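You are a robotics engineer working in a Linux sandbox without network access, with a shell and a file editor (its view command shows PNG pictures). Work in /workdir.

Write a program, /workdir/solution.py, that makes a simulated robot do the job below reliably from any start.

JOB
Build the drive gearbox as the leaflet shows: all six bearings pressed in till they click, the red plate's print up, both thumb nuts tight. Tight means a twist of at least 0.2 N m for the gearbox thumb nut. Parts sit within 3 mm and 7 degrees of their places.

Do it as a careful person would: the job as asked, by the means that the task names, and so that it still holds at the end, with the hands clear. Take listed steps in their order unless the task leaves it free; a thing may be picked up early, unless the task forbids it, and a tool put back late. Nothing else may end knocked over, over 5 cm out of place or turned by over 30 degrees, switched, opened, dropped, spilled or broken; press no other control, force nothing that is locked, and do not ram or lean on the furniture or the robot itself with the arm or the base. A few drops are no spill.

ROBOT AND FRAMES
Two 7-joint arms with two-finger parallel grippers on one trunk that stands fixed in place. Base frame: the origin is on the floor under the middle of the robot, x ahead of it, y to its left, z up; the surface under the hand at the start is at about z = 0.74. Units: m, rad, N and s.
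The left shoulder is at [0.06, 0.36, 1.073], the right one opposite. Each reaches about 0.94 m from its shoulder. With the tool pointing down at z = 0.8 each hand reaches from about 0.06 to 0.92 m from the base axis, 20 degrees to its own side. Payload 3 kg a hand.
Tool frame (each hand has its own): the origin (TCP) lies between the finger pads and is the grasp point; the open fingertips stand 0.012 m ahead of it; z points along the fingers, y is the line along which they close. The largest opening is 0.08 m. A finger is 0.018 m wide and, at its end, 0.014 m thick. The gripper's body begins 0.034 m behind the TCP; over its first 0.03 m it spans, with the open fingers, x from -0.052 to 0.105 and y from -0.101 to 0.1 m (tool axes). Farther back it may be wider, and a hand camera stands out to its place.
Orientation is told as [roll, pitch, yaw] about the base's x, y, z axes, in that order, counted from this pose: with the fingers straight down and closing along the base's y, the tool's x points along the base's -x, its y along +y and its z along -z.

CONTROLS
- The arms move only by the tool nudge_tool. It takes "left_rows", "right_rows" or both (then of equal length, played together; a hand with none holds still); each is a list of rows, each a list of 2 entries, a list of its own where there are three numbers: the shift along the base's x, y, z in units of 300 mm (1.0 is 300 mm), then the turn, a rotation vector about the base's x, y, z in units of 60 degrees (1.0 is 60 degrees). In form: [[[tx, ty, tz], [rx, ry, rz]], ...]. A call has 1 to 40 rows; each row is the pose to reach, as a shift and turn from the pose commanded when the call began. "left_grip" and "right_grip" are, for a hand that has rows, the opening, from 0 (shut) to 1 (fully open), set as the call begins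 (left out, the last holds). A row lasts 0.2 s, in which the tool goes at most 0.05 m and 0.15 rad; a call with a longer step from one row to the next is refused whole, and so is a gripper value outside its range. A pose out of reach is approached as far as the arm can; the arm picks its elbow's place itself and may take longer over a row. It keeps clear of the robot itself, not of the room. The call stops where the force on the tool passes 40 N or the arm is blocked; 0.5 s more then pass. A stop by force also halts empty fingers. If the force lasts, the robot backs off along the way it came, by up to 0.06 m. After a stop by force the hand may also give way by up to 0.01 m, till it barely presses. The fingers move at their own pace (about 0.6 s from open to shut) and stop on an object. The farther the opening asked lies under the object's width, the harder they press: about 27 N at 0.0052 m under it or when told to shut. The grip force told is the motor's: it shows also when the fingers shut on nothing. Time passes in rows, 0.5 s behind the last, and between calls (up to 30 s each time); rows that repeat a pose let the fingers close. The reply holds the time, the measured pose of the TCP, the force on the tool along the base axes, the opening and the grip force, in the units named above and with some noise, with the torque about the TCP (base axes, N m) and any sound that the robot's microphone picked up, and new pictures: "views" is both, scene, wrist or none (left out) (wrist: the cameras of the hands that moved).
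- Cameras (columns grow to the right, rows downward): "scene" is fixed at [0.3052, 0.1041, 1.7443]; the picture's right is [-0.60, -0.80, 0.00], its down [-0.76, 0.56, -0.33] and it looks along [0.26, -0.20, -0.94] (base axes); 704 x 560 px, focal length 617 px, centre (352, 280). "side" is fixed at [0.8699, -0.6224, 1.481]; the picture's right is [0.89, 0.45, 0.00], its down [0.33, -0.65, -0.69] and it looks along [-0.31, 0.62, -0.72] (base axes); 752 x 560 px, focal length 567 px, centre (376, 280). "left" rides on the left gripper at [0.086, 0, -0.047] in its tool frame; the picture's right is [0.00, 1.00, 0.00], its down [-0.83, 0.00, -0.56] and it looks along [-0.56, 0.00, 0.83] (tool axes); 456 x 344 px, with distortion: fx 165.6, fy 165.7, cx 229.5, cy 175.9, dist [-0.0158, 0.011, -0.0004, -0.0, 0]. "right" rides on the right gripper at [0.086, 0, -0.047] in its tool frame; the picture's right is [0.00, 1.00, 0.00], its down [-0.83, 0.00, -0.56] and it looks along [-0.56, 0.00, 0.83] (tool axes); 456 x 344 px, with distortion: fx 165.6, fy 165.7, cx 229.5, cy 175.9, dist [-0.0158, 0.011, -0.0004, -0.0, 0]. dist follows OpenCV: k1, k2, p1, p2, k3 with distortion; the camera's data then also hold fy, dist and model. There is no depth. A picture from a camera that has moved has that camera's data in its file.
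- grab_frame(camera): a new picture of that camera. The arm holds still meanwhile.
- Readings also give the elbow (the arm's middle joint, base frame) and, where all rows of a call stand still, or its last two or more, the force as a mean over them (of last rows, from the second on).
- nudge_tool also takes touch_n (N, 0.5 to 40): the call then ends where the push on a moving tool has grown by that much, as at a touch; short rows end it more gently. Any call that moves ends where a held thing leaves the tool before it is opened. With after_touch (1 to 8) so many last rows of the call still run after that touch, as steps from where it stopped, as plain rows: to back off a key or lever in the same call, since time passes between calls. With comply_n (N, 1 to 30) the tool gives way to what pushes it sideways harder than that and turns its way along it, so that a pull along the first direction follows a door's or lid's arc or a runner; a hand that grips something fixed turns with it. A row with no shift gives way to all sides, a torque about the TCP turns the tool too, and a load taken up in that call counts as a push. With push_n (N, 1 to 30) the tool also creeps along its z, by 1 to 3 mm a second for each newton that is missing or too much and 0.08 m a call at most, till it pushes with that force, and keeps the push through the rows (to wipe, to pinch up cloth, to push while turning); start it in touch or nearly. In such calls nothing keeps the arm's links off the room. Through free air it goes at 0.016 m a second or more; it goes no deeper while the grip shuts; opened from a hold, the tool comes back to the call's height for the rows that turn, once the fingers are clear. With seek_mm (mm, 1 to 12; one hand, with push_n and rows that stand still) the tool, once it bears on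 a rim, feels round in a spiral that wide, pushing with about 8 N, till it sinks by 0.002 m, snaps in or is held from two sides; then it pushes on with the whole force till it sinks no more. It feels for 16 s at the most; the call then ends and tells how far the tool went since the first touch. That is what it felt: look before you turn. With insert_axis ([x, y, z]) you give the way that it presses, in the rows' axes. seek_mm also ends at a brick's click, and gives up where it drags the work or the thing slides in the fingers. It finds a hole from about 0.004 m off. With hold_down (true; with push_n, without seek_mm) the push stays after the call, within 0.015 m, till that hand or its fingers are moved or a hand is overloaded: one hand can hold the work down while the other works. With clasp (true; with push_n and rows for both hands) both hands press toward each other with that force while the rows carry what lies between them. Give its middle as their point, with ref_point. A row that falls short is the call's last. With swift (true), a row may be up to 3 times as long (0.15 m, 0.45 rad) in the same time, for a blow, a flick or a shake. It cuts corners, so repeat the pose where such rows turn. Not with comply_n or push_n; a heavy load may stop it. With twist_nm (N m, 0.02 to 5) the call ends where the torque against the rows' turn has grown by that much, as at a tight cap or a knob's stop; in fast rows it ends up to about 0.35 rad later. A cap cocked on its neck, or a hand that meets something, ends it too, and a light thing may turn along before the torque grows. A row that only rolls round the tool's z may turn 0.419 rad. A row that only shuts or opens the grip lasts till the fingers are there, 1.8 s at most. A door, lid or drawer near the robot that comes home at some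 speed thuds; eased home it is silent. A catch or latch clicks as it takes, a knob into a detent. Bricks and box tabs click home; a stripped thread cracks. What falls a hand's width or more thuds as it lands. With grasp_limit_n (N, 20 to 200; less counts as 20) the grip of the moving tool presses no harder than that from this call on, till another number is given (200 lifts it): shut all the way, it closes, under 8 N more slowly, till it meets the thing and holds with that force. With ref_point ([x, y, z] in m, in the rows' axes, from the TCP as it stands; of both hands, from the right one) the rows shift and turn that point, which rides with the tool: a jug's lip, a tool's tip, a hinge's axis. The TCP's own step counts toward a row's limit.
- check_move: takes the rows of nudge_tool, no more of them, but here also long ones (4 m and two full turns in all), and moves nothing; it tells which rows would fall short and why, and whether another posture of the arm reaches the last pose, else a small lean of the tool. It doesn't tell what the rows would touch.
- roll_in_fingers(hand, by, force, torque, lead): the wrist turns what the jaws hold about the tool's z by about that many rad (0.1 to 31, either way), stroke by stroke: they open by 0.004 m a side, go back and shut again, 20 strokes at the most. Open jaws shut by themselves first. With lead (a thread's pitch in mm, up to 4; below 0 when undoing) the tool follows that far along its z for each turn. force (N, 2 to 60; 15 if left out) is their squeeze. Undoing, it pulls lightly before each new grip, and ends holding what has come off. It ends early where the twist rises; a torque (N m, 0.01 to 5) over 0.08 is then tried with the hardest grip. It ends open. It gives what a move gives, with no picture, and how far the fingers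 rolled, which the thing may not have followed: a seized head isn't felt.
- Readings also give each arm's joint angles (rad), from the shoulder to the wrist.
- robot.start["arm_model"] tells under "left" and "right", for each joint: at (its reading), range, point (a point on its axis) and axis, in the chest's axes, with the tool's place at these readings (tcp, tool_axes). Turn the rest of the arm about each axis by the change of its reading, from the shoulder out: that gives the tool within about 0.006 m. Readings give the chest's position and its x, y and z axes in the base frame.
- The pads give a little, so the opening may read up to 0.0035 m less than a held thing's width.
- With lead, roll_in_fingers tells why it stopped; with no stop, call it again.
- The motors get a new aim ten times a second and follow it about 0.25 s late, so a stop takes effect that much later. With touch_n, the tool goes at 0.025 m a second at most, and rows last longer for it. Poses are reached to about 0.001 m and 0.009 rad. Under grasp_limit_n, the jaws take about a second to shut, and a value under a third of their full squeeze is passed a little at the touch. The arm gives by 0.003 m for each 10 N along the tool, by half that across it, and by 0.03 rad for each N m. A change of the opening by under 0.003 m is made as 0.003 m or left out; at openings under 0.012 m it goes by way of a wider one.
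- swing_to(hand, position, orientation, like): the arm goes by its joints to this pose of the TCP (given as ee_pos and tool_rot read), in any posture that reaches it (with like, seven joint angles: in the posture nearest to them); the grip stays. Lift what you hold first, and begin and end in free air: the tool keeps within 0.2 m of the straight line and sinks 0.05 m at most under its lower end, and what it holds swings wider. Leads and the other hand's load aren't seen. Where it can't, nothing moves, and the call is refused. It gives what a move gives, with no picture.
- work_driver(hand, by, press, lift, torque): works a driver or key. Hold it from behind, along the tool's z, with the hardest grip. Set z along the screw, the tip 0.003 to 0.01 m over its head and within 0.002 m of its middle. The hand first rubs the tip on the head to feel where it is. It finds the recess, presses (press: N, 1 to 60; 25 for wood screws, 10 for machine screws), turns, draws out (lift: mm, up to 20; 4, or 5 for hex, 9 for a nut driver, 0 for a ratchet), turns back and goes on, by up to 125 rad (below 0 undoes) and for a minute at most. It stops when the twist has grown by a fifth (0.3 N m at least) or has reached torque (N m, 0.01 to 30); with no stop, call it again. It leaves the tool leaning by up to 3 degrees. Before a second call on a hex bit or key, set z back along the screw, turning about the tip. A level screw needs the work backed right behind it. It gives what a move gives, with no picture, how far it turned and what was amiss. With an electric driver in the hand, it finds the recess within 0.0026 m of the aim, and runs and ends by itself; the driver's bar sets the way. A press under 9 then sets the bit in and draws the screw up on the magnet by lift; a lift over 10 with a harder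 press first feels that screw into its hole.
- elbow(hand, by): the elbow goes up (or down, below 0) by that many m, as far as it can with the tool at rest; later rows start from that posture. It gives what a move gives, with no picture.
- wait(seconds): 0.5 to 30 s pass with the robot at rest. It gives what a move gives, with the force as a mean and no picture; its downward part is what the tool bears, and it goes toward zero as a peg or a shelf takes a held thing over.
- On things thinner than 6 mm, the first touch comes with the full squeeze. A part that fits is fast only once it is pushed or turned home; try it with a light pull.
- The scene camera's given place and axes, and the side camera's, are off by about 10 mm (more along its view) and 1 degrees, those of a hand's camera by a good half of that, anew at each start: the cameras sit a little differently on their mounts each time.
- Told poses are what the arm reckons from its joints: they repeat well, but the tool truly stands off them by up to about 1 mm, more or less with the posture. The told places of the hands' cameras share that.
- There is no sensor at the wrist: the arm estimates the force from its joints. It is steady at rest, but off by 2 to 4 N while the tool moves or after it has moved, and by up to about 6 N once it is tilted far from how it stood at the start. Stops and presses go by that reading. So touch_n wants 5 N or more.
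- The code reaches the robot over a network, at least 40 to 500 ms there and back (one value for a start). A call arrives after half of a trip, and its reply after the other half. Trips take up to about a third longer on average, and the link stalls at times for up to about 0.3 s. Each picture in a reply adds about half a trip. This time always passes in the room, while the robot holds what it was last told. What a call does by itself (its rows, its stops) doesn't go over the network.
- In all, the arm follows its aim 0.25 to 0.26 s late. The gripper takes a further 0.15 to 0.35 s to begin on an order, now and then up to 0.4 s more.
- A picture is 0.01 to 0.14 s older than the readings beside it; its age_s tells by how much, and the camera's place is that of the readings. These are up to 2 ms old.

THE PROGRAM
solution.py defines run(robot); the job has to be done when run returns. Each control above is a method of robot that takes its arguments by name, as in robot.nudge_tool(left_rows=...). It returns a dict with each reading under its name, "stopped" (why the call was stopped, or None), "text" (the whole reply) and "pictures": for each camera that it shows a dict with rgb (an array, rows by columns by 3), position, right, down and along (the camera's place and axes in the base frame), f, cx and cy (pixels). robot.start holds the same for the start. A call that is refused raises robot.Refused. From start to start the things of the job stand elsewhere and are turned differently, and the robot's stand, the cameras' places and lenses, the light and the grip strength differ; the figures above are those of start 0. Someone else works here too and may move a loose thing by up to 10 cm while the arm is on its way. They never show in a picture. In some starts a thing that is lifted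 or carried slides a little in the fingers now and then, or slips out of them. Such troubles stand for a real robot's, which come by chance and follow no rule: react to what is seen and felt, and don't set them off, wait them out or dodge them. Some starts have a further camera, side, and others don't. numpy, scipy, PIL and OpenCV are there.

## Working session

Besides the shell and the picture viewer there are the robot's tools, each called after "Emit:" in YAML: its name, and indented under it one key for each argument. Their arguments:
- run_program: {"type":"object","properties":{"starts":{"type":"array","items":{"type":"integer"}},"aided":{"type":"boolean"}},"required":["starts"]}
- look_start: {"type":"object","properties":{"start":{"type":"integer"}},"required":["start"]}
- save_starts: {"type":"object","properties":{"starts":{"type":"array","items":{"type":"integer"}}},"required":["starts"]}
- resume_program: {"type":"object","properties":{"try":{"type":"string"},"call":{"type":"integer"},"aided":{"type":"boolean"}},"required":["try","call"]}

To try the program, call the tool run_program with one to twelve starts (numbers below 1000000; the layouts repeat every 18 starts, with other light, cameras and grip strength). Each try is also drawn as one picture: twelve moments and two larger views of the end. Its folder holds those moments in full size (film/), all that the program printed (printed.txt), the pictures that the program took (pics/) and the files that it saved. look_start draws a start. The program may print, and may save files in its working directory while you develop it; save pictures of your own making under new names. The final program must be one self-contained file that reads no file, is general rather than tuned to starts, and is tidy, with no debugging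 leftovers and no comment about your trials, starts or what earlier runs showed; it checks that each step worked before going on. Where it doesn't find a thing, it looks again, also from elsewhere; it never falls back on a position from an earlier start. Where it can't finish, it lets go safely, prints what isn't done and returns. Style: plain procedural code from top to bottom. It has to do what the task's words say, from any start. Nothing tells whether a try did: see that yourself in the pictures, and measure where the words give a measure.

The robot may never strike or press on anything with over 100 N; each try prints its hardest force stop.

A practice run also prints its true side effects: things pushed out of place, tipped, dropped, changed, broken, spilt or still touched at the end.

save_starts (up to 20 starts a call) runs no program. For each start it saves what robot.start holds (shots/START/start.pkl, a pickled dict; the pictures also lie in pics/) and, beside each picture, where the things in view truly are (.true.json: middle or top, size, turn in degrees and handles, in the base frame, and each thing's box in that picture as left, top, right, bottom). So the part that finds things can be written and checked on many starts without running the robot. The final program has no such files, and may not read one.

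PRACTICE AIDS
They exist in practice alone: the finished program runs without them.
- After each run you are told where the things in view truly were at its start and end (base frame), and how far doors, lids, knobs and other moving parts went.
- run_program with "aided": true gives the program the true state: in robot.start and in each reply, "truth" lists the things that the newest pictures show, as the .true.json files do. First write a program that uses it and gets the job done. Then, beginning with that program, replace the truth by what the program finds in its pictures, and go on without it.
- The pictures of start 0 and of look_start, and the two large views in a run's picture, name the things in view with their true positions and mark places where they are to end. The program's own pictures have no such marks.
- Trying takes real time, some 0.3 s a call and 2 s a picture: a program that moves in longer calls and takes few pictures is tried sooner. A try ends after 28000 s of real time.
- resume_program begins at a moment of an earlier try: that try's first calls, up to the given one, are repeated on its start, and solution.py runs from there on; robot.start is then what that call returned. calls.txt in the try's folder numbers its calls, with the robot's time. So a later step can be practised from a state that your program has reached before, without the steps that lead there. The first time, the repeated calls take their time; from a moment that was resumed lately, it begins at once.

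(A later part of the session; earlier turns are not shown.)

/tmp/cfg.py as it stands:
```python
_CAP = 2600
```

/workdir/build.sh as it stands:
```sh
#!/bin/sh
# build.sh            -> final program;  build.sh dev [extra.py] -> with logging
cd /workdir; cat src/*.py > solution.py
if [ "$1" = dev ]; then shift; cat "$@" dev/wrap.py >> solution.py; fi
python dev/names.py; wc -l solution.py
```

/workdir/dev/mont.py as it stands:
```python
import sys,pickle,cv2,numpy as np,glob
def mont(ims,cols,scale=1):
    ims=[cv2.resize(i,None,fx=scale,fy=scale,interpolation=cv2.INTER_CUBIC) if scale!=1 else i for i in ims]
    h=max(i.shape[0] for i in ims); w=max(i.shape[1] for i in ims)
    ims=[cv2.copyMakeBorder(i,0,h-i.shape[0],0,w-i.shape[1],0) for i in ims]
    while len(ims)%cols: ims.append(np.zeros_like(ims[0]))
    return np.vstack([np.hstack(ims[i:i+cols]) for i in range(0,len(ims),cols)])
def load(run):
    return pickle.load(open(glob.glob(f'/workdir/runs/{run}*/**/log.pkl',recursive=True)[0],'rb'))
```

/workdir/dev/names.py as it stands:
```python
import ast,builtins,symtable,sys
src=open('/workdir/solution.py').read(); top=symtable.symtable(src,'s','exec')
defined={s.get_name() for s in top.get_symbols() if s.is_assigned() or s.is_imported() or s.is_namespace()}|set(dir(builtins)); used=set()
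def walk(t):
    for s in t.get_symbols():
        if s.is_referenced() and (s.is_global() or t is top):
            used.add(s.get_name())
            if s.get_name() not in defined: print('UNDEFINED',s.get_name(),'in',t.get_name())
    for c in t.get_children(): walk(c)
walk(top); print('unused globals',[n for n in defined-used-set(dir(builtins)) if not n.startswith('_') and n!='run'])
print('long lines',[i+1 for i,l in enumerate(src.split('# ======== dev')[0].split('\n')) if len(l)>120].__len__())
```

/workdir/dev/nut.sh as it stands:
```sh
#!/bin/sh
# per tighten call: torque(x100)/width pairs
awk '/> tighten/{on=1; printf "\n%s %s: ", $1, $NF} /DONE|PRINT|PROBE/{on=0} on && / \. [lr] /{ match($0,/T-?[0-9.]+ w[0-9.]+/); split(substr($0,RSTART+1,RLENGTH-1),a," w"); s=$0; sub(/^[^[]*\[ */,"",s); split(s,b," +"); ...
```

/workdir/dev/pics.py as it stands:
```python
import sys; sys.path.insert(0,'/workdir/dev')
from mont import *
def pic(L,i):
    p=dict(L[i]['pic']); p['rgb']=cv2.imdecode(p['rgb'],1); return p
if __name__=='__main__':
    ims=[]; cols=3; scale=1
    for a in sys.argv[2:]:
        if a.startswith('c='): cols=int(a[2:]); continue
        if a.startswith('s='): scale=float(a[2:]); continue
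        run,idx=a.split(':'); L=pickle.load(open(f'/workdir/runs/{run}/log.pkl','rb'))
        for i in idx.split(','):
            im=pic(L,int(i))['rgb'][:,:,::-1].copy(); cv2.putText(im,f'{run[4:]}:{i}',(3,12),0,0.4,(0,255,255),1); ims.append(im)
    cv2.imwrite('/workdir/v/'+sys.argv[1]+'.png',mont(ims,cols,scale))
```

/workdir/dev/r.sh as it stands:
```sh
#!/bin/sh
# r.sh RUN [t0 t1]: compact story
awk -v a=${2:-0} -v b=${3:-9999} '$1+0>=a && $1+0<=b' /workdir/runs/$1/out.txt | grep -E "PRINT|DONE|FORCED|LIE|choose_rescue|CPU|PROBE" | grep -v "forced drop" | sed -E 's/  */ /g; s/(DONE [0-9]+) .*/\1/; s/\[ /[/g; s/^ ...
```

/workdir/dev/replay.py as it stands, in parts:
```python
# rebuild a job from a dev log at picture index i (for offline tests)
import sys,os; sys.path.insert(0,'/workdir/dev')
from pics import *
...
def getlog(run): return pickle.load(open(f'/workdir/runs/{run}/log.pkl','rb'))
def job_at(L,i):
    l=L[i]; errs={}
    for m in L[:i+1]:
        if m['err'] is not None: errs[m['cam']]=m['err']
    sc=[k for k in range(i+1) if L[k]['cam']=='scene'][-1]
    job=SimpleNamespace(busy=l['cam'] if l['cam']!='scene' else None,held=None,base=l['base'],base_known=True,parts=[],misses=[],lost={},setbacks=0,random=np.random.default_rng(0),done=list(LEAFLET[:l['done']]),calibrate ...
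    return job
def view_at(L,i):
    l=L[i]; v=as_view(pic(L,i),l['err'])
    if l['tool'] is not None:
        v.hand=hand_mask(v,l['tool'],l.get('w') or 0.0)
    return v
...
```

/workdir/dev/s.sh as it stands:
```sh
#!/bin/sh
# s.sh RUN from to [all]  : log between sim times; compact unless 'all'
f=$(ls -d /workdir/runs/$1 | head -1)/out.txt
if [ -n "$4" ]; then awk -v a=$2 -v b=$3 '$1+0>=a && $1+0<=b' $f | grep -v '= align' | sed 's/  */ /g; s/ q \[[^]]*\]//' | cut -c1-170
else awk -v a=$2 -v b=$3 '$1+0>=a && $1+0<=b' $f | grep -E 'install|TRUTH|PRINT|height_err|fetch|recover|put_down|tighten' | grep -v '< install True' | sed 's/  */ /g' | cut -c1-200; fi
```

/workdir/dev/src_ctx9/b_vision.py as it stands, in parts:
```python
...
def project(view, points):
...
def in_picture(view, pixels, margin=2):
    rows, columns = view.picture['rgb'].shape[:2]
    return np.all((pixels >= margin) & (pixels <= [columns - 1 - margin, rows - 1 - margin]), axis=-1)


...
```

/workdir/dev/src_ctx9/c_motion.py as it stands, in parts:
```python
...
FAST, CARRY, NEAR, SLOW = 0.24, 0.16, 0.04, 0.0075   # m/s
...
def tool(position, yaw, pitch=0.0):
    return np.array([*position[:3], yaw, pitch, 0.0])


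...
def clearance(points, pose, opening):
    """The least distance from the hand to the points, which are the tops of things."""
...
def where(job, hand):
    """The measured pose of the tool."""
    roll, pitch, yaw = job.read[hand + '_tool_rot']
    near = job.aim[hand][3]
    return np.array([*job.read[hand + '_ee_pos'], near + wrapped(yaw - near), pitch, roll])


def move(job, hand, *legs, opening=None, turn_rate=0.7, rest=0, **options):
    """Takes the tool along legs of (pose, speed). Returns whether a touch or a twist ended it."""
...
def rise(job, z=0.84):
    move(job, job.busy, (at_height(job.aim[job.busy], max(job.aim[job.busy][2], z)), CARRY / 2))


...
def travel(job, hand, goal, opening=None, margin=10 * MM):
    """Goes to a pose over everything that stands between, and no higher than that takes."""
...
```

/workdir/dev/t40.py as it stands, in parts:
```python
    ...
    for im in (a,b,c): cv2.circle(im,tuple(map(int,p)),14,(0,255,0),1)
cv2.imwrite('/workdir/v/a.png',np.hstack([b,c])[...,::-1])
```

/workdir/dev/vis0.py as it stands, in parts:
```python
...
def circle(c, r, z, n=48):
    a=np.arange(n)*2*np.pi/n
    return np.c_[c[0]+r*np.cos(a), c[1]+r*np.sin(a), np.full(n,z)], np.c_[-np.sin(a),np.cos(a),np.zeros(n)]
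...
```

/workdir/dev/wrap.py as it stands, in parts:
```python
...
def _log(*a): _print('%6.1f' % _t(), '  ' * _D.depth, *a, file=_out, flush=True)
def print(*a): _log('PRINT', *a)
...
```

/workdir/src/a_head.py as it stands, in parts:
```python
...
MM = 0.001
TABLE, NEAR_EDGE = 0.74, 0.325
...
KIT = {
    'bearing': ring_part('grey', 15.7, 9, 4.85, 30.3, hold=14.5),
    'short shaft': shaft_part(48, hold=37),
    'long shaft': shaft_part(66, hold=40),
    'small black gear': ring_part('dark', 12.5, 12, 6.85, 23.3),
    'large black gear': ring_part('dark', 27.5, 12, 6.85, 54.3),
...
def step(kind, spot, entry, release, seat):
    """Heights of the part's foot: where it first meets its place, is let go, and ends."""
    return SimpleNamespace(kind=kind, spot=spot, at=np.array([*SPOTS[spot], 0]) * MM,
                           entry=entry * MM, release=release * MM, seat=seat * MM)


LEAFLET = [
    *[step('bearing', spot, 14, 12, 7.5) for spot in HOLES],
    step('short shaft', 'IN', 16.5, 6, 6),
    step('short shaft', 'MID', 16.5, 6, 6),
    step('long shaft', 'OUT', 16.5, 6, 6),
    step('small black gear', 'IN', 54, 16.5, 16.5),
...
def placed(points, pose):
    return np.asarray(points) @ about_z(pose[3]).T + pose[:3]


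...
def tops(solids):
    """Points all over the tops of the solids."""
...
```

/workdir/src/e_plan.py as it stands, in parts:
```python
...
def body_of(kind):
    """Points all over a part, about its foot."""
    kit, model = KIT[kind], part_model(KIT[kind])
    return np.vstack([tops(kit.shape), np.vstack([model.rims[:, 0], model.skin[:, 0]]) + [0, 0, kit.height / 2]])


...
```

View /workdir/runs/028_start223/film.png

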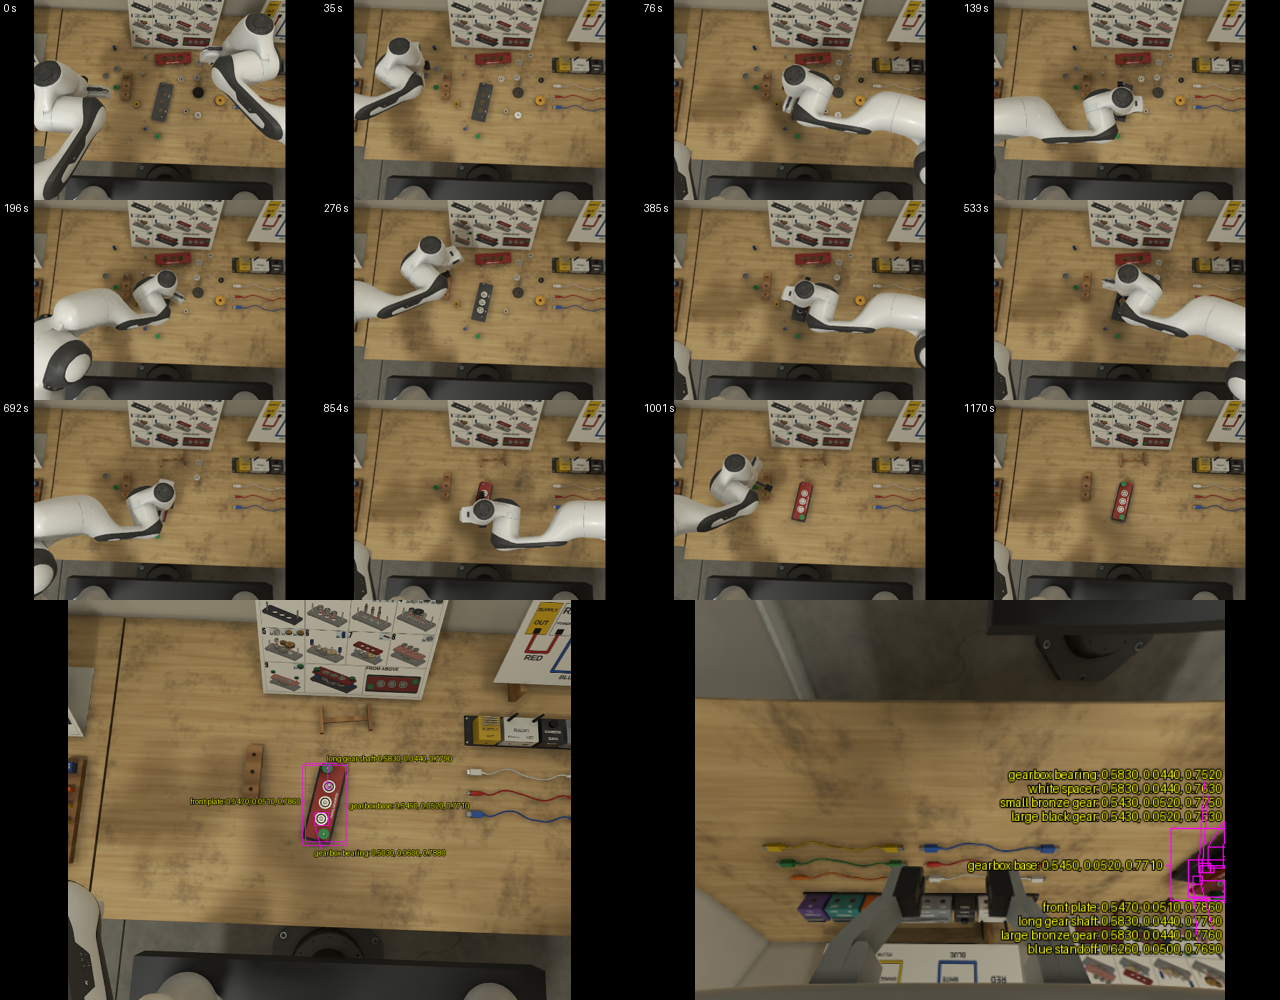

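```bash
cd /workdir; for s in 220 221 222 223 224 225; do echo "== $s snaps: $(grep -c 'heard.*snap' runs/028_start$s/out.txt)  other sounds: $(grep -o "heard[^']*" runs/028_start$s/out.txt | grep -v snap | sort | uniq -c | tr '\n' ' ')"; dev/nut.sh 028_start$s | cut -c1-20,130-520; done; grep -n -i "stopped\|force" runs/028_start223/out.txt | cut -c1-330 | head -5
```

```text
== 220 snaps: 6  other sounds: 

890.3 stud: -2/45 [- -21/45 [-19] [-2] -3/47 -11/47 [-12] [-16] -10/47 -10/47 [-9] [-6] -6/42 -2/42 -15/42 [-15] [-5] 3/45 -17/45 -21/45 [-18] [-9] -17/42 -33/42 -7/42 [-3] [-14] -10/47 -19/47 2/45 [-11] [-19] -24/42 11/47 -24/45 [-33] [-22] -33/47 8/47 -8/45 [-22] [-28] -14/47 3/47 -3/42 [-12] [-20] -21/47 13/47 -8/42 [-20] [-14] [2] 
1070.6 stud: -14/47 9/47 -28/47 [-36] [-14] -21/47 -14/47 [-11] [2] -14/45 4/45 [-4] [-23] -14/47 -10/47 [-7] [2] 6/47 -18/47 -40/47 [-39] [-14] -13/47 -20/47 -14/47 [-11] [-8] -26/47 -6/47 -16/47 [-18] [-1] -3/42 22/47 15/42 [-1] [-14] -6/47 3/47 -2/42 [-9] [-28] -16/47 4/47 -11/42 [-22] [-25] -18/47 7/42 -14/42 [-21] [-1] -3/47 -2/42 -5/47 [-25] [-21] [-24] 
== 221 snaps: 6  other sounds: 

1020.1 stud: 1/48 [18 5/48 [-3] [12] 13/48 -8/48 [11] [6] 19/48 28/48 17/48 [11] [19] -3/45 12/45 15/45 [7] [-7] 4/45 7/45 3/45 [-5] [-1] -16/45 15/48 13/45 [3] [-5] 12/48 27/48 16/41 [9] [9] 0/48 33/48 18/41 [5] [19] 25/48 25/48 19/45 [9] [-5] -12/48 19/48 26/45 [13] [-7] [-1] 
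1200.7 stud: 5/45 [148 1/48 [9] [9] 9/41 23/41 [8] [-7] 11/41 0/41 -7/41 [-2] [26] 16/45 1/45 7/45 [11] [-8] 9/45 -7/45 7/45 [2] [15] 13/48 52/45 32/48 [14] [9] 13/48 30/41 11/48 [2] [16] 12/48 40/45 9/48 [-6] [-7] -16/48 27/45 -1/48 [-13] [8] 1/48 20/45 37/48 [23] [-16] [4] 
== 222 snaps: 6  other sounds: 

830.9 stud: -15/47 [1] 5/47 -12/47 [-8] [-11] -2/46 0/47 [3] [-6] -11/47 -2/47 [-4] [-17] -12/45 -4/45 6/45 [7] [-4] -1/45 6/45 -21/45 [-18] [-9] -6/43 3/43 -2/41 [-12] [-1] -6/46 14/45 7/47 [-2] [1] 3/47 11/45 22/47 [1] [-12] -14/47 7/45 15/47 [-9] [-7] 11/47 11/45 11/46 [2] [-5] -11/47 16/45 3/46 [-2] [-2] [-13] 
1003.9 stud: -6/45 [0] -4/46 -5/46 [5] [1] 7/42 4/45 [-21] [5] 0/45 -6/45 [-4] [-8] -8/46 2/46 7/47 [7] [9] 9/47 2/47 -6/47 [-6] [6] 13/42 2/42 10/42 [2] [19] -10/45 15/43 22/47 [13] [-10] 5/46 13/45 25/47 [7] [9] 1/46 50/45 14/47 [13] [-5] -9/46 12/45 22/47 [6] [-10] -4/46 27/45 9/47 [-7] [17] [5] 
== 223 snaps: 6  other sounds: 

853.5 stud: -1/46 [-] [-7] 2/46 -9/46 [-1] [-8] -4/49 -6/49 [-4] [4] -6/49 -7/49 4/49 [5] [-3] -2/49 1/49 -7/49 [-9] [-5] -6/46 4/46 -7/46 [-10] [4] 10/43 19/49 9/43 [-2] [-10] -17/46 24/46 4/43 [-12] [-15] 0/46 26/46 -1/43 [-15] [2] 2/46 15/46 15/43 [1] [-6] -6/49 -1/46 -1/43 [-9] [-5] [-6] 
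1021.5 stud: -2/49 [-3] -5/43 -18/43 [-16] [18] 21/46 10/46 [5] [-15] -2/49 -5/49 3/49 [7] [12] 4/46 5/46 0/46 [-1] [7] 7/46 1/46 12/46 [3] [-5] -6/46 30/49 -5/46 [-10] [-13] -3/43 21/49 14/46 [-4] [-5] -3/43 7/49 11/46 [0] [-6] -13/43 14/49 12/46 [-2] [-8] -11/43 1/49 3/46 [-10] [-2] [-10] 
== 224 snaps: 6  other sounds: 

942.7 stud: 7/43 [6]16/43 -6/43 [-4] [7] -4/47 17/47 [19] [-2] 16/47 12/47 [11] [-2] 26/43 1/43 11/43 [18] [18] 14/43 -10/43 -7/43 [-4] [8] 9/47 11/47 31/47 [22] [11] 8/43 14/43 62/47 [36] [1] 1/43 28/43 37/47 [5] [14] 5/43 22/43 39/47 [21] [-3] 11/43 22/47 28/47 [26] [5] 14/39 28/43 25/43 [6] [-4] [6] 
1132.7 stud: 13/47 [26] 22/47 0/47 [1] [9] 15/47 6/47 [12] [-5] 6/43 -13/43 8/43 [9] [21] 16/43 17/43 8/43 [11] [8] 9/43 5/43 22/43 [3] [8] -6/43 15/39 35/47 [26] [4] 14/47 31/39 24/43 [9] [-4] 3/43 24/43 16/47 [0] [-1] -2/43 35/43 4/47 [-1] [5] 6/43 22/39 21/43 [3] [13] [4] 
== 225 snaps: 6  other sounds: 

898.6 stud: -3/45 [- [-7] -10/48 15/45 [9] [-5] 0/45 -3/45 [1] [-20] -1/45 -2/45 1/45 [-2] [1] 9/45 0/45 6/45 [8] [-10] -6/45 -4/45 9/45 [10] [-4] 3/45 16/45 26/43 [5] [-7] 7/45 21/48 24/43 [6] [2] -13/45 17/48 34/43 [8] [6] 11/45 10/48 6/43 [-4] [-2] -4/45 13/48 34/43 [1] [-14] [-9] 
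1063.9 stud: -4/45 [ [-9] 1/45 -4/45 [-3] [19] 22/43 0/43 [-9] [1] 9/45 14/45 -9/45 [-7] [15] 15/45 2/45 21/45 [23] [-5] -4/43 4/43 13/43 [-4] [-16] -5/45 16/48 -1/45 [-5] [4] 1/43 33/48 10/45 [0] [7] 3/43 32/48 26/45 [8] [5] 4/43 33/48 -1/45 [-16] [20] 16/43 34/45 13/45 [-3] [8] [3] 
197: 131.4        . l 8 {'touch_n': 7} [502.1  60.6 770.2] [   -3.     2. -3074.] F [-0.9 -1.6  0.3] T-0.04 w0.0 g22 q [ 1.  -1.2  0.8 -1.7] ["stopped in row 8 (left hand): the force on the tool changed by as much as was asked; the commanded pose now lies on the row's line, as far along as the tool got"]
243: 167.5        . l 8 {'touch_n': 7} [542.2  53.3 770.2] [  -2.    5. 2679.] F [-1.7  1.1 -1.1] T0.07 w0.0 g21 q [ 1.  -1.2  0.9 -2.3] ['stopped in row 8 (']
275: 197.5      . l 5 {'touch_n': 7} [583.5  44.4 766.3] [  -2.    4. -454.] F [-1.7 -0.2  1.6] T0.07 w30.3 g27 q [ 0.6 -0.7  0.7  0.6] ['stopped in row 5 (']
288: 206.4        . l 8 {'touch_n': 7} [582.2  45.  770.1] [  -2.    2. -452.] F [-0.4  0.9  2.4] T0.14 w0.0 g19 q [ 0.6 -0.7  0.7  0.6] ['stopped in row 8 (']
290: 211.1        . l 4 {'touch_n': 40} [582.9  45.2 769.1] [   0.    0. -454.] F [-0.1 -1.8  1.9] T0.12 w9.9 g0 q [ 0.6 -0.7  0.7  0.6] ['heard: snap', 'stopped in row 3 (left hand): the force on the tool passed its limit at 40 N (the readings are from after the stop); the commanded pose is now the measured one']
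```

```bash
cd /workdir; cat > dev/t41.py <<'E'
# crops of all pictures that show a place: t41.py RUN x y t0 t1
import sys; sys.path.insert(0,'/workdir/dev')
from replay import *
run,x,y,t0,t1=sys.argv[1],*map(float,sys.argv[2:6]); L=getlog(run); ims=[]
for i,l in enumerate(L):
    if not t0<=l['t']<=t1 or l['err'] is None: continue
    v=view_at(L,i); p=project(v,[x,y,0.75])
    if not in_picture(v,p,10): continue
    c=p.round().astype(int); h=60
    im=cv2.copyMakeBorder(v.picture['rgb'],h,h,h,h,0)[c[1]:c[1]+2*h,c[0]:c[0]+2*h][...,::-1].copy()
    cv2.circle(im,(h,h),3,(0,0,255),1); cv2.putText(im,'%d %.0f'%(i,l['t']),(2,12),0,0.4,(0,255,255)); ims.append(im)
ims+= [ims[0]*0]*(-len(ims)%8)
cv2.imwrite('/workdir/v/a.png',np.vstack([np.hstack(ims[k:k+8]) for k in range(0,len(ims),8)]))
E
python dev/t41.py 028_start225 0.597 -0.176 150 545; W=150 dev/r.sh 028_start225 480 640
```

```text
492 DONE 11
534 DONE 12
539 PRINT Step 13: no standoff where it was seen.
559 LIE standoff [687.5 -124.6 747.5] tilt 94 score 1.17 []
559 = rescue -> left[685.8 -115.4 758.6 -1386.8 -523.6 0. ] final 0.98 c2.9
614 LIE standoff [476.6 -13.3 754.8] tilt 180 score 1.33 []
```

View /workdir/v/a.png

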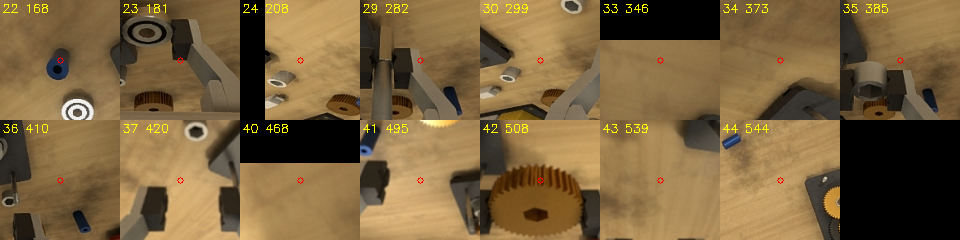

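```bash
cd /workdir; dev/s.sh 028_start225 160 215 all | cut -c1-190; grep -m3 "base \[" runs/028_start225/out.txt | tail -1 | cut -c1-900; python dev/pics.py a 028_start225:22,23,24 >/dev/null
```

```text
 160.6 . l 4 {'touch_n': 40} [ 480.7 -242.2 768.8] [ -2. 2. 2817.] F [-7. 11.2 30.9] T0.21 w0.0 g29 ['heard: snap']
 161.9 . l 6 [ 480.5 -241.8 774.9] [ -3. 5. 2815.] F [-0.8 -0.3 0.8] T0.16 w0.0 g28 
 163.7 . l 5 [ 480. -242.1 839.7] [ -2. 5. 2817.] F [ 1.1 -0.8 -1.6] T-0.02 w0.0 g28 
 165.2 DONE 2 bearing@MID []
 165.2 > install bearing@OUT
 165.2 = choose bearing@OUT -> (bearing/left[ 548.4 -158.9 754.5 -3748.9 0. 0. ] c0.0 -0.3182)
 165.2 > look_at bearing/left[ 548.4 -158.9 754.5 -3748.9 0. 0. ] c0.0
 165.2 . l 4 [ 548.9 -159. 830.2] [ -2. 5. 2527.] F [-0.8 -0.9 1.5] T0.04 w40.0 g0 
 167.0 . l 1 [ 548.6 -159.4 829.9] [ -3. 5. 2527.] F [-1.1 -0.8 1. ] T0.09 w40.0 g0 
 167.7 # picture 22 left call 112
 167.7 = find_part bearing [ 548.4 -158.9 740. 0. ] 0.012 -> ([ 546.8 -157.5 740. 0. ] 0.9689)
 167.7 < look_at True
 167.7 > take bearing/left[ 548.4 -158.9 754.5 -3748.9 0. 0. ] c0.0
 167.7 . l 5 [ 547. -158.6 769. ] [ -3. 5. 2527.] F [-0.1 0.7 2.6] T-0.17 w40.0 g0 
 169.5 . l 4 [ 546.9 -158.1 757.2] [ -3. 5. 2527.] F [ 0.3 -0.3 1.6] T0.05 w40.0 g0 
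 170.8 . l 2 [ 547.2 -157.8 754.5] [ -3. 5. 2527.] F [ 0.4 -0.5 3. ] T0.04 w40.0 g0 
 171.8 . l 2 [ 547.2 -157.9 754.8] [ -3. 5. 2527.] F [ 0.5 -0.6 3.4] T0.04 w30.0 g38 
 173.0 offset [ 0.5 0. -14.8 3756.2] 0.03
 173.0 . l 31 [ 523.9 -182.9 773. ] [ 0. 9. -330.] F [0.6 0.6 0.7] T0.20 w30.0 g38 
 179.9 > aim_at bearing@OUT
 179.9 . l 1 [ 523.9 -182.9 772.9] [ 0. 9. -321.] F [0. 0.2 0.4] T0.13 w30.0 g38 
 180.6 # picture 23 left call 119
 180.6 < aim_at [ 520.9 -243.7 754. -56.4]
 180.6 > enter bearing@OUT [ 520.9 -243.7 754. -56.4] -0.3182
 180.6 . l 4 [ 520.2 -243.4 779.8] [ 0. 9. -321.] F [-0.8 0. 1.4] T0.18 w29.7 g38 
 182.5 . l 6 {'touch_n': 7} [ 520.6 -244.1 772.8] [ 0. 9. -321.] F [-0.5 -1.1 2.3] T0.18 w29.7 g38 
 184.3 . l 2 [ 520.7 -244. 772.9] [ 0. 9. -321.] F [-0.8 -0.9 2.5] T0.18 w29.7 g38 
 185.2 . l 5 {'touch_n': 7} [ 521.6 -243.9 767.9] [ 0. 9. -321.] F [-0.7 -2.1 3.2] T0.30 w29.7 g37 ['stopped in row 5 (']
 187.0 < enter True
 187.0 > slide_home bearing@OUT
 187.0 . l 1 {'touch_n': 7} [ 521.2 -243.7 768.2] [ -2. 7. -321.] F [-0.2 -2.1 5.4] T0.31 w29.7 g38 
 187.8 < slide_home True
 187.8 > let_go
 187.8 . l 4 [ 520.5 -243.9 768.7] [ -2. 9. -321.] F [-1.6 -1. 2.1] T0.09 w38.7 g0 
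 189.1 . l 2 [ 520.7 -243.5 780.5] [ 0. 7. -321.] F [-0.3 -1.4 -0.2] T0.00 w38.7 g0 
 190.1 > finish bearing@OUT
 190.1 > press_bearing bearing@OUT
 190.1 . l 1 [ 521.5 -243.9 780.5] [ -2. 9. -321.] F [-0.5 -1.4 0. ] T-0.03 w38.7 g0 
 190.9 . l 2 [ 521.3 -243.8 781.5] [ 0. 9. -321.] F [-0.4 -1.1 0.6] T-0.09 w0.0 g30 
 192.2 . l 2 [ 521.3 -244. 778.3] [ -2. 9. -321.] F [-0.4 -2.5 2. ] T0.05 w0.0 g30 
 193.2 . l 8 {'touch_n': 7} [ 521. -244.9 770.1] [ 0. 9. -321.] F [-0.1 -2.9 1.3] T0.10 w0.0 g29 ['stopped in row 8 (']
 195.6 . l 9 {'touch_n': 40} [ 521.1 -244.9 769.8] [ -2. 3. -318.] F [-3.8 3.2 18.9] T0.09 w0.0 g29 
 197.9 . l 4 {'touch_n': 40} [ 521.1 -244.9 769.7] [ -2. 3. -318.] F [-5.9 5.6 24.2] T0.10 w0.0 g30 
 199.3 . l 4 {'touch_n': 40} [ 521.3 -244.7 768.9] [ 0. 2. -318.] F [-7.2 4.2 26. ] T0.07 w0.0 g30 ['heard: snap']
 200.7 . l 6 [ 521.1 -244.4 774.6] [ -2. 8. -320.] F [-0.6 -2.3 -1.1] T-0.01 w0.0 g30 
 202.4 . l 5 [ 520.9 -244.2 839.6] [ -2. 8. -320.] F [-0.3 -2. -1. ] T0.09 w0.0 g30 
 204.0 DONE 3 bearing@OUT []
 204.0 > install short shaft@IN
 204.0 = choose short shaft@IN -> (short shaft/left[ 627.4 91.3 777. -442.2 0. 0. ] c0.0 -2.936)
 204.0 > look_at short shaft/left[ 627.4 91.3 777. -442.2 0. 0. ] c0.0
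 204.0 . l 9 [626.8 91.1 834.7] [ -4. 4. -448.] F [-2.2 -1. 1.2] T0.07 w23.0 g0 
 206.7 . l 1 [626.9 90.9 834.8] [ -4. 4. -448.] F [-2.1 -0.8 1.4] T0.07 w23.0 g0 
 207.5 # picture 24 left call 138
 207.5 = find_part short shaft [627.4 91.3 740. 0. ] 0.012 -> ([627.7 91.1 740. 0. ] 0.9841)
 207.5 = find_part long shaft [627.4 91.3 747. 0. ] 0.012 -> ([628.4 90.5 747. 0. ] 0.2067)
 207.5 < look_at True
 207.5 > take short shaft/left[ 627.4 91.3 777. -442.2 0. 0. ] c0.0
 207.5 . l 3 [628.2 90.8 808.1] [ -4. 4. -448.] F [ 0.3 -0.9 2.5] T0.01 w23.0 g0 
 208.8 . l 9 [628. 90.7 779.8] [ -4. 4. -448.] F [ 1.6 -2.4 2.4] T-0.03 w23.0 g0 
 211.2 . l 2 [627.9 90.8 777.1] [ -4. 4. -448.] F [ 1.9 -2.5 2.3] T0.00 w23.0 g0 
 212.1 . l 2 [627.9 90.8 777.1] [ -4. 4. -448.] F [ 2. -2.7 2.4] T0.00 w11.8 g38 
 213.5 offset [ -0.3 0. -37.1 448. ] 0.0118
 213.5 . l 24 [ 443.1 -187.4 798.3] [ -2. 3. -2936.] F [ 1. -1.6 -0.2] T-0.03 w11.8 g38 
  68.7    base [ 481.6 -242.6  739.2  -58.5] | plate 764 -10 0.92; spacer 615 -250 1.00; large bronze gear 711 -239 1.00; small bronze gear 446 64 1.00; bearing 839 -243 1.00; spacer 528 -71 1.00; nut 666 24 0.99; bearing 560 155 0.99; bearing 742 268 0.99; bearing 614 10 0.98; nut 448 270 0.97; bearing 594 -71 0.93; standoff 744 145 0.91; short shaft 568 59 0.90; standoff 599 -177 0.89; large black gear 388 -93 0.89; short shaft 627 91 0.87; bearing 548 -159 0.82; small black gear 540 15 0.75; long shaft 649 233 0.57
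```

View /workdir/v/a.png

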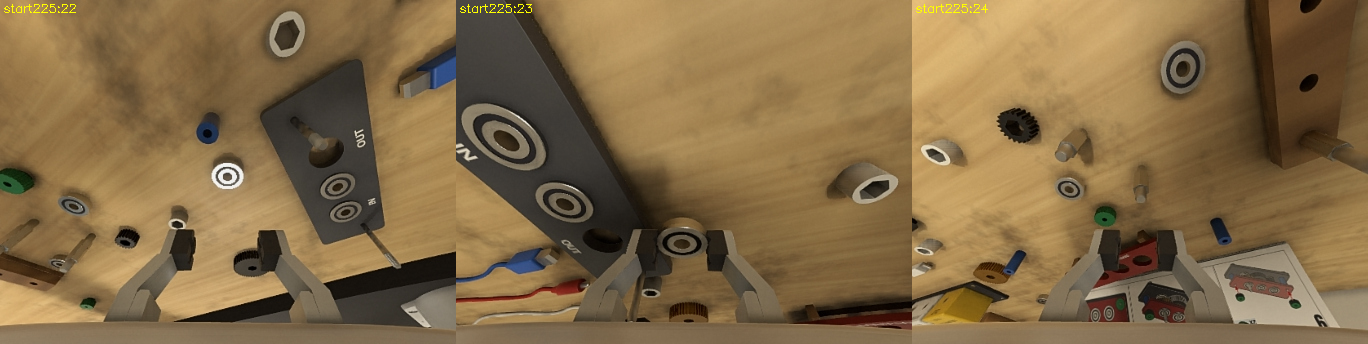

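```bash
cd /workdir; cat > dev/t42.py <<'E'
import sys; sys.path.insert(0,'/workdir/dev')
from replay import *
import replay
L=getlog('028_start225'); job=job_at(L,23)
job.parts=[SimpleNamespace(kind=k,pose=p,score=1) for k,p in L[23]['parts']]; job.clutter=np.zeros((0,3)); job.base=L[22]['base']
off=L[23]['held'][1]
job.held=SimpleNamespace(kind='bearing',offset=off,body=placed(body_of('bearing'),off),pitch=0,width=0.03)
job.aim['left']=np.array([.5472,-.1579,.7548,-3.749,0,0]); job.read={'left_grip_width':0.03}
so=placed(tops(KIT['standoff'].shape),np.array([.597,-.176,.74,0]))
def mv(job,hand,*legs,**k):
    poses=[job.aim[hand]]
    for goal,speed in legs:
        ch=goal-poses[-1]; s=max(np.linalg.norm(ch[:3])/speed,np.linalg.norm(ch[3:])/0.7)
        poses+=list(np.linspace(poses[-1],goal,2+int(s/0.2))[1:])
    for p in poses: print(p[:4]*1000, '%.1f'%(1000*clearance(so,p,0.03)))
replay.move=mv
travel(job,'left',np.array([.5239,-.1829,.773,-0.318,0,0]))
E
python dev/t42.py
```

```text
[  547.2  -157.9   754.8 -3749. ] 28.3
[  547.2  -157.9   763.8 -3749. ] 33.5
[  547.2  -157.9   772.8 -3749. ] 34.3
[  546.1  -158.    772.8 -3653.7] 36.6
[  544.9  -158.2   772.8 -3558.4] 38.9
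[  543.8  -158.3   778.8 -3463.1] 41.6
[  542.7  -158.5   784.8 -3367.8] 41.3
[  541.2  -158.7   784.8 -3240.7] 40.7
[  539.8  -159.    784.8 -3113.6] 40.0
[  538.4  -159.3   784.8 -2986.6] 38.7
[  536.9  -159.5   784.8 -2859.5] 36.6
[  535.5  -159.8   784.8 -2732.4] 34.5
[  534.1  -160.1   784.8 -2605.3] 32.7
[  532.6  -160.3   784.8 -2478.3] 31.5
[  531.2  -160.6   784.8 -2351.2] 30.9
[  529.8  -160.9   784.8 -2224.1] 30.9
[  529.5  -162.    782.8 -2128.8] 30.4
[  529.2  -163.1   780.8 -2033.5] 30.5
[  528.8  -164.6   780.8 -1901.5] 31.0
[  528.4  -166.1   780.8 -1769.6] 32.0
[  528.   -167.7   780.8 -1637.6] 32.1
[  527.6  -169.2   780.8 -1505.7] 31.7
[  527.1  -170.7   780.8 -1373.7] 31.4
[  526.7  -172.2   780.8 -1241.7] 31.9
[  526.3  -173.8   780.8 -1109.8] 33.1
[ 525.9 -175.3  780.8 -977.8] 35.0
[ 525.5 -176.8  780.8 -845.8] 37.3
[ 525.1 -178.3  780.8 -713.9] 40.1
[ 524.7 -179.9  780.8 -581.9] 43.3
[ 524.3 -181.4  780.8 -450. ] 46.8
[ 523.9 -182.9  780.8 -318. ] 50.5
[ 523.9 -182.9  773.  -318. ] 49.4
```

```bash
cd /workdir; ls dev; grep -l "PROBE" runs/*/out.txt runs/*/printed.txt 2>/dev/null; grep -il "roll" runs/*/out.txt runs/*/printed.txt runs/*/calls.txt 2>/dev/null; for s in 220 221 222 223 224 225; do grep -o "w2[34]\.[0-9] g[0-9]*" runs/028_start$s/out.txt | tail -1; done
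```

```text
c1.py
c10.py
c2.py
c3.py
c4.py
c5.py
c6.py
c7.py
c8.py
c9.py
cal013.pkl
cal3l.npy
cal3r.npy
e1.py
e10.py
e11.py
e2.py
e3.py
e4.py
e5.py
e6.py
e7.py
e8.py
e9.py
ed.py
lie.py
mont.py
names.py
nut.sh
pics.py
r.sh
replay.py
s.sh
slips.py
src_ctx5
src_ctx6
src_ctx7
src_ctx8
src_ctx9
t1.py
t10.py
t11.py
t12.py
t13.py
t14.py
t15.py
t16.py
t17.py
t18.py
t19.py
t2.py
t20.py
t21.py
t22.py
t23.py
t24.py
t25.py
t26.py
t27.py
t28.py
t29.py
t3.py
t30.py
t31.py
t32.py
t33.py
t4.py
t40.py
t41.py
t42.py
t5.py
t6.py
t7.py
t8.py
t9.py
truth.py
vis0.py
wrap.py
x1.py
x2.py
x3.py
x4.py
x5.py
x6.py
xlib.py
runs/025_start200/out.txt
runs/025_start209/out.txt
runs/025_start210/out.txt
runs/011_start3/out.txt
runs/012_start3/out.txt
runs/018_start0/out.txt
runs/018_start13/out.txt
runs/018_start6/out.txt
runs/025_start200/out.txt
runs/025_start209/out.txt
runs/025_start210/out.txt
runs/011_start3/calls.txt
runs/012_start3/calls.txt
runs/018_start0/calls.txt
runs/018_start13/calls.txt
runs/018_start6/calls.txt
runs/025_start200/calls.txt
runs/025_start209/calls.txt
runs/025_start210/calls.txt
w24.7 g36
w24.8 g27
w24.7 g33
w24.6 g26
w24.3 g38
w24.5 g38
```

```bash
cd /workdir; grep -i -h "roll" runs/018_start0/out.txt runs/018_start13/out.txt runs/018_start6/out.txt runs/025_start2{00,09,10}/out.txt | cut -c1-420 | head -20; grep -h -i "roll_in" runs/018_start0/calls.txt runs/025_start200/calls.txt | head -5 | cut -c1-200; grep -h PROBE runs/025_start2{00,09,10}/out.txt | cut -c1-300 | head -20; grep -n -i -B3 -A14 "PROBE" dev/x*.py | head -60
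```

```text
 520.1      . r 0  [615.1 -99.6 807.9] [   0.   -3. 1094.] F [0.8 0.9 1.8] T0.03 w38.9 g0 q [ 0.5 -0.5 -0.3] ['fingers rolled: 0.995', 'strokes: 2']
 537.6      ROLL 0.25 ['fingers rolled: 0.995', 'strokes: 2']
 537.6      . r 0  [ 617.  -100.8  807.7] [ 0.  0. 93.] F [-0.4  0.   1.8] T-0.03 w39.4 g0 q [ 0.2 -0.2  0.5] ['fingers rolled: 0.', 'strokes: 1']
 545.5      ROLL 0.5 ['fingers rolled: 0.995', 'strokes: 1']
 561.3      . l 0  [449.1 -17.7 808.9] [   0.    0. -674.] F [1.2 0.6 1. ] T0.15 w38.1 g0 q [ 0.3 -0.3  0.3] ['fingers rolled: 0.017', 'strokes: 2', 'stopped: the twist at the wrist rose to the torque asked for']
 574.2      ROLL 0.25 ['fingers rolled: 0.017', 'strokes: 2', 'stopped: the twist at the wrist rose to the torque asked for']
 574.2      . l 0  [448.9 -17.4 809. ] [   -2.    -1. -1679.] F [0.5 0.2 1.1] T-0.14 w37.5 g0 q [ 0.5 -0.4 -0.6] ['fingers rolled: 0.', 'strokes: 1']
 582.1      ROLL 0.5 ['fingers rolled: 0.995', 'strokes: 1']
 574.8      . r 0  [578.6 -66.4 808.8] [   0.    2. 1127.] F [ 0.7  1.6 -1. ] T0.09 w38.6 g0 q [ 0.3 -0.3 -0.4] ['fingers rolled: 0.995', 'strokes: 2']
 592.8      ROLL 0.25 ['fingers rolled: 0.995', 'strokes: 2']
 592.8      . r 0  [579.4 -67.  808.5] [  0.   5. 128.] F [0.5 0.3 0.4] T0.09 w38.6 g0 q [ 0.1 -0.1  0.5] ['fingers rolled: 0.', 'strokes: 1']
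 601.1      ROLL 0.5 ['fingers rolled: 0.995', 'strokes: 1']
1593.1        . l 0  [674.1 -29.9 808.3] [   0.   -4. -553.] F [-0.9  1.4 -1. ] T-0.09 w38.2 g0 q [ 0.3 -0.4  0.9  0.2] ['fingers rolled: 0.035', 'strokes: 2', 'stopped: the twist at the wrist rose to the torque asked for']
1605.8        PROBE roll 0.2 ['fingers rolled: 0.035', 'strokes: 2', 'stopped: the twist at the wrist rose to the torque asked for']
1608.9        . l 0  [674.3 -30.  808.4] [   0.   -4. -555.] F [-2.1  0.3 -0.5] T0.10 w38.2 g0 q [ 0.3 -0.4  0.9  0.2] ['fingers rolled: 0.', 'strokes: 2', 'stopped: the twist']
1621.6        PROBE roll 0.3 ['fingers rolled: 0.017', 'strokes: 2', 'stopped: the twist at the wrist rose to the torque asked for']
1982.0        . l 0  [627.1 -79.2 808.6] [  -2.    4. -642.] F [ 0.9  0.2 -1.4] T0.12 w38.4 g0 q [ 0.5 -0.5  0.9  0.3] ['fingers rolled: 0.017', 'strokes: 2', 'stopped: the twist at the wrist rose to the torque asked for']
1994.8        PROBE roll 0.2 ['fingers rolled: 0.017', 'strokes: 2', 'stopped: the twist at the wrist rose to the torque asked for']
1998.7        . l 0  [627.2 -79.  808.1] [   0.    0. -763.] F [ 1.   1.5 -0.7] T0.07 w38.7 g0 q [ 0.5 -0.5  0.9  0.2] ['fingers rolled: 0.', 'strokes: 2', 'stopped: the twist']
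2011.9        PROBE roll 0.3 ['fingers rolled: 0.017', 'strokes: 2', 'stopped: the twist at the wrist rose to the torque asked for']
303 537.6 s roll_in_fingers
304 545.5 s roll_in_fingers
990 1605.8 s roll_in_fingers
994 1621.6 s roll_in_fingers
1589.4        PROBE g34 [(0.15, 0, np.float64(0.74)), (0.25, 0, 'through'), (0.25, 1, np.float64(0.03)), (0.32, 1, np.float64(0.14)), (0.4, 1, np.float64(0.76)), (0.5, 1, 'through')]
1605.8        PROBE roll 0.2 ['fingers rolled: 0.035', 'strokes: 2', 'stopped: the twist at the wrist rose to the torque asked for']
1621.6        PROBE roll 0.3 ['fingers rolled: 0.017', 'strokes: 2', 'stopped: the twist at the wrist rose to the torque asked for']
1977.5        PROBE g36 [(0.15, 0, 'through'), (0.25, 0, 'through'), (0.25, 1, np.float64(0.12)), (0.32, 1, np.float64(0.01)), (0.4, 1, 'through'), (0.5, 1, 'through')]
1994.8        PROBE roll 0.2 ['fingers rolled: 0.017', 'strokes: 2', 'stopped: the twist at the wrist rose to the torque asked for']
2011.9        PROBE roll 0.3 ['fingers rolled: 0.017', 'strokes: 2', 'stopped: the twist at the wrist rose to the torque asked for']
1624.1        PROBE g39 [(0.15, 0, 'through'), (0.25, 0, 'through'), (0.25, 1, np.float64(0.16)), (0.32, 1, 'through'), (0.4, 1, np.float64(0.5)), (0.5, 1, 'through')]
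1644.7        PROBE roll 0.2 ['fingers rolled: 0.995', 'strokes: 2']
1657.7        PROBE roll 0.3 ['fingers rolled: 0.995', 'strokes: 1']
dev/x5.py-1-
dev/x5.py:2:# nut torque probe
dev/x5.py-3-_tighten = tighten
dev/x5.py-4-def tighten(job, step):
dev/x5.py-5-    global _CAP
dev/x5.py-6-    _tighten(job, step)
dev/x5.py-7-    if step.spot != 'OUT stud': return
dev/x5.py-8-    _CAP += 300
dev/x5.py-9-    hand = job.busy; xy = job.aim[hand][:2].copy(); width = KIT['nut'].width; y0 = job.aim[hand][3] + 0.9; Z = TABLE + step.seat + 19 * MM
dev/x5.py-10-    def regrip(shut=True):
dev/x5.py-11-        move(job, hand, (where(job, hand), NEAR), opening=width + 8 * MM, rest=2)
dev/x5.py-12-        move(job, hand, (tool([*xy, Z], job.aim[hand][3]), NEAR)); move(job, hand, (tool([*xy, Z], y0), NEAR))
dev/x5.py-13-        if shut: move(job, hand, opening=0)
dev/x5.py-14-    res = []
dev/x5.py-15-    try:
dev/x5.py-16-        for thr, shut in ((0.15, 0), (0.25, 0), (0.25, 1), (0.32, 1), (0.4, 1), (0.5, 1)):
dev/x5.py-17-            regrip(shut)
dev/x5.py-18-            try: move(job, hand, (job.aim[hand] - [0, 0, 0, 0.8, 0, 0], NEAR), turn_rate=0.2, twist_nm=thr); res.append((thr, shut, 'through'))
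dev/x5.py-19-            except Setback: res.append((thr, shut, round(y0 - job.aim[hand][3], 2)))
dev/x5.py:20:        _log('PROBE g%.0f' % job.read[hand + '_gripper_force'], res)
dev/x5.py-21-        for torque in (0.2, 0.3):
dev/x5.py-22-            regrip(False)
dev/x5.py-23-            r = job.robot.roll_in_fingers(hand=hand, by=1.0, force=60, torque=torque, lead=1); note(job, r); job.aim[hand] = where(job, hand)
dev/x5.py:24:            _log('PROBE roll', torque, [l for l in r['text'].split('\n') if not l.startswith(('left_', 'right_', 'chest', 'time:', 'left joints', 'right joints', 'stops so far'))])
dev/x5.py:25:    except Exception as e: _log('PROBE failed', repr(e))
dev/x5.py-26-    move(job, hand, (where(job, hand), NEAR), opening=width + 8 * MM, rest=2)
dev/x5.py-27-    move(job, hand, (at_height(job.aim[hand], 0.83), NEAR))
```

```bash
cd /workdir; cat > dev/x7.py <<'E'

# nut torque experiment: standoffs, plate, one nut, then probes
LEAFLET[:] = [LEAFLET[k] for k in (12, 13, 14, 19)] + [s for k, s in enumerate(LEAFLET) if k not in (12, 13, 14, 19)]
_tighten = tighten
def tighten(job, step):
    _tighten(job, step)
    hand = job.busy; xy = job.aim[hand][:2].copy(); width = KIT['nut'].width; y0 = job.aim[hand][3] + 0.9; Z0 = TABLE + step.seat
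    rng = np.random.default_rng(1)
    T = lambda: job.read[hand + '_wrist_torque'][2]; Fz = lambda: job.read[hand + '_contact_force'][2]; W = lambda: job.read[hand + '_grip_width'] * 1000
    def regrip(z, shut=True, yaw=None, **k):
        yaw = y0 - rng.uniform(0, 0.39) if yaw is None else yaw
        move(job, hand, (where(job, hand), NEAR), opening=width + 8 * MM, rest=2)
        move(job, hand, (tool([*xy, Z0 + z], job.aim[hand][3]), NEAR), (tool([*xy, Z0 + z], yaw + 0.15), NEAR), (tool([*xy, Z0 + z], yaw), NEAR), turn_rate=1.5)
        if shut: move(job, hand, opening=0, **k)
    for rep in range(2):
        regrip(22 * MM); res = [(round(Fz(), 1), round((where(job, hand)[2] - Z0) * 1000, 1))]
        for _ in range(8):
            move(job, hand, (job.aim[hand] - [0, 0, 1.5 * MM, 0, 0, 0], SLOW), rest=2); res.append((round(Fz(), 1), round((where(job, hand)[2] - Z0) * 1000, 1)))
            if where(job, hand)[2] - Z0 < 14.5 * MM: break
        _log('PROBE axial g%.0f' % job.read[hand + '_gripper_force'], res)
    for z in (19, 15):
        res = []
        for d in (0.03, 0.06, 0.1, 0.15, 0.2, 0.25, 0.3, 0.35):
            regrip(z * MM, yaw=y0); w0 = W()
            move(job, hand, (job.aim[hand] - [0, 0, 0, d, 0, 0], NEAR), turn_rate=0.15); a, w1 = T(), W()
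            move(job, hand, rest=8); b = T()
            move(job, hand, opening=width + 8 * MM, rest=2); res.append('%.2f:%.2f/%.2f(w%.1f>%.1f)' % (d, a - T(), b - T(), w0, w1))
        _log('PROBE rest z%d' % z, *res)
    for z, shut in ((19, 0), (19, 1), (15, 1)):
        thr, res = 0.25 if shut else 0.13, []
        for _ in range(12):
            regrip(z * MM, shut); y = job.aim[hand][3]
            try: move(job, hand, (job.aim[hand] - [0, 0, 0, 0.45, 0, 0], NEAR), turn_rate=0.3, twist_nm=thr); res.append('%.2f-' % thr); thr = max(thr - 0.03, 0.02)
            except Setback: res.append('%.2f@%.2f' % (thr, y - job.aim[hand][3])); thr += 0.03
        _log('PROBE stair z%d shut%d' % (z, shut), *res)
    regrip(19 * MM, grasp_limit_n=60); move(job, hand, rest=8); _log('PROBE limit60 g%.1f' % job.read[hand + '_gripper_force'])
    move(job, hand, (where(job, hand), NEAR), opening=width + 8 * MM, rest=2); rise(job)
    raise RuntimeError('experiment over')
E
echo "_CAP = 1300" > /tmp/cfg.py; ./build.sh dev /tmp/cfg.py dev/x7.py
```

```text
unused globals []
long lines 7
2026 solution.py
```

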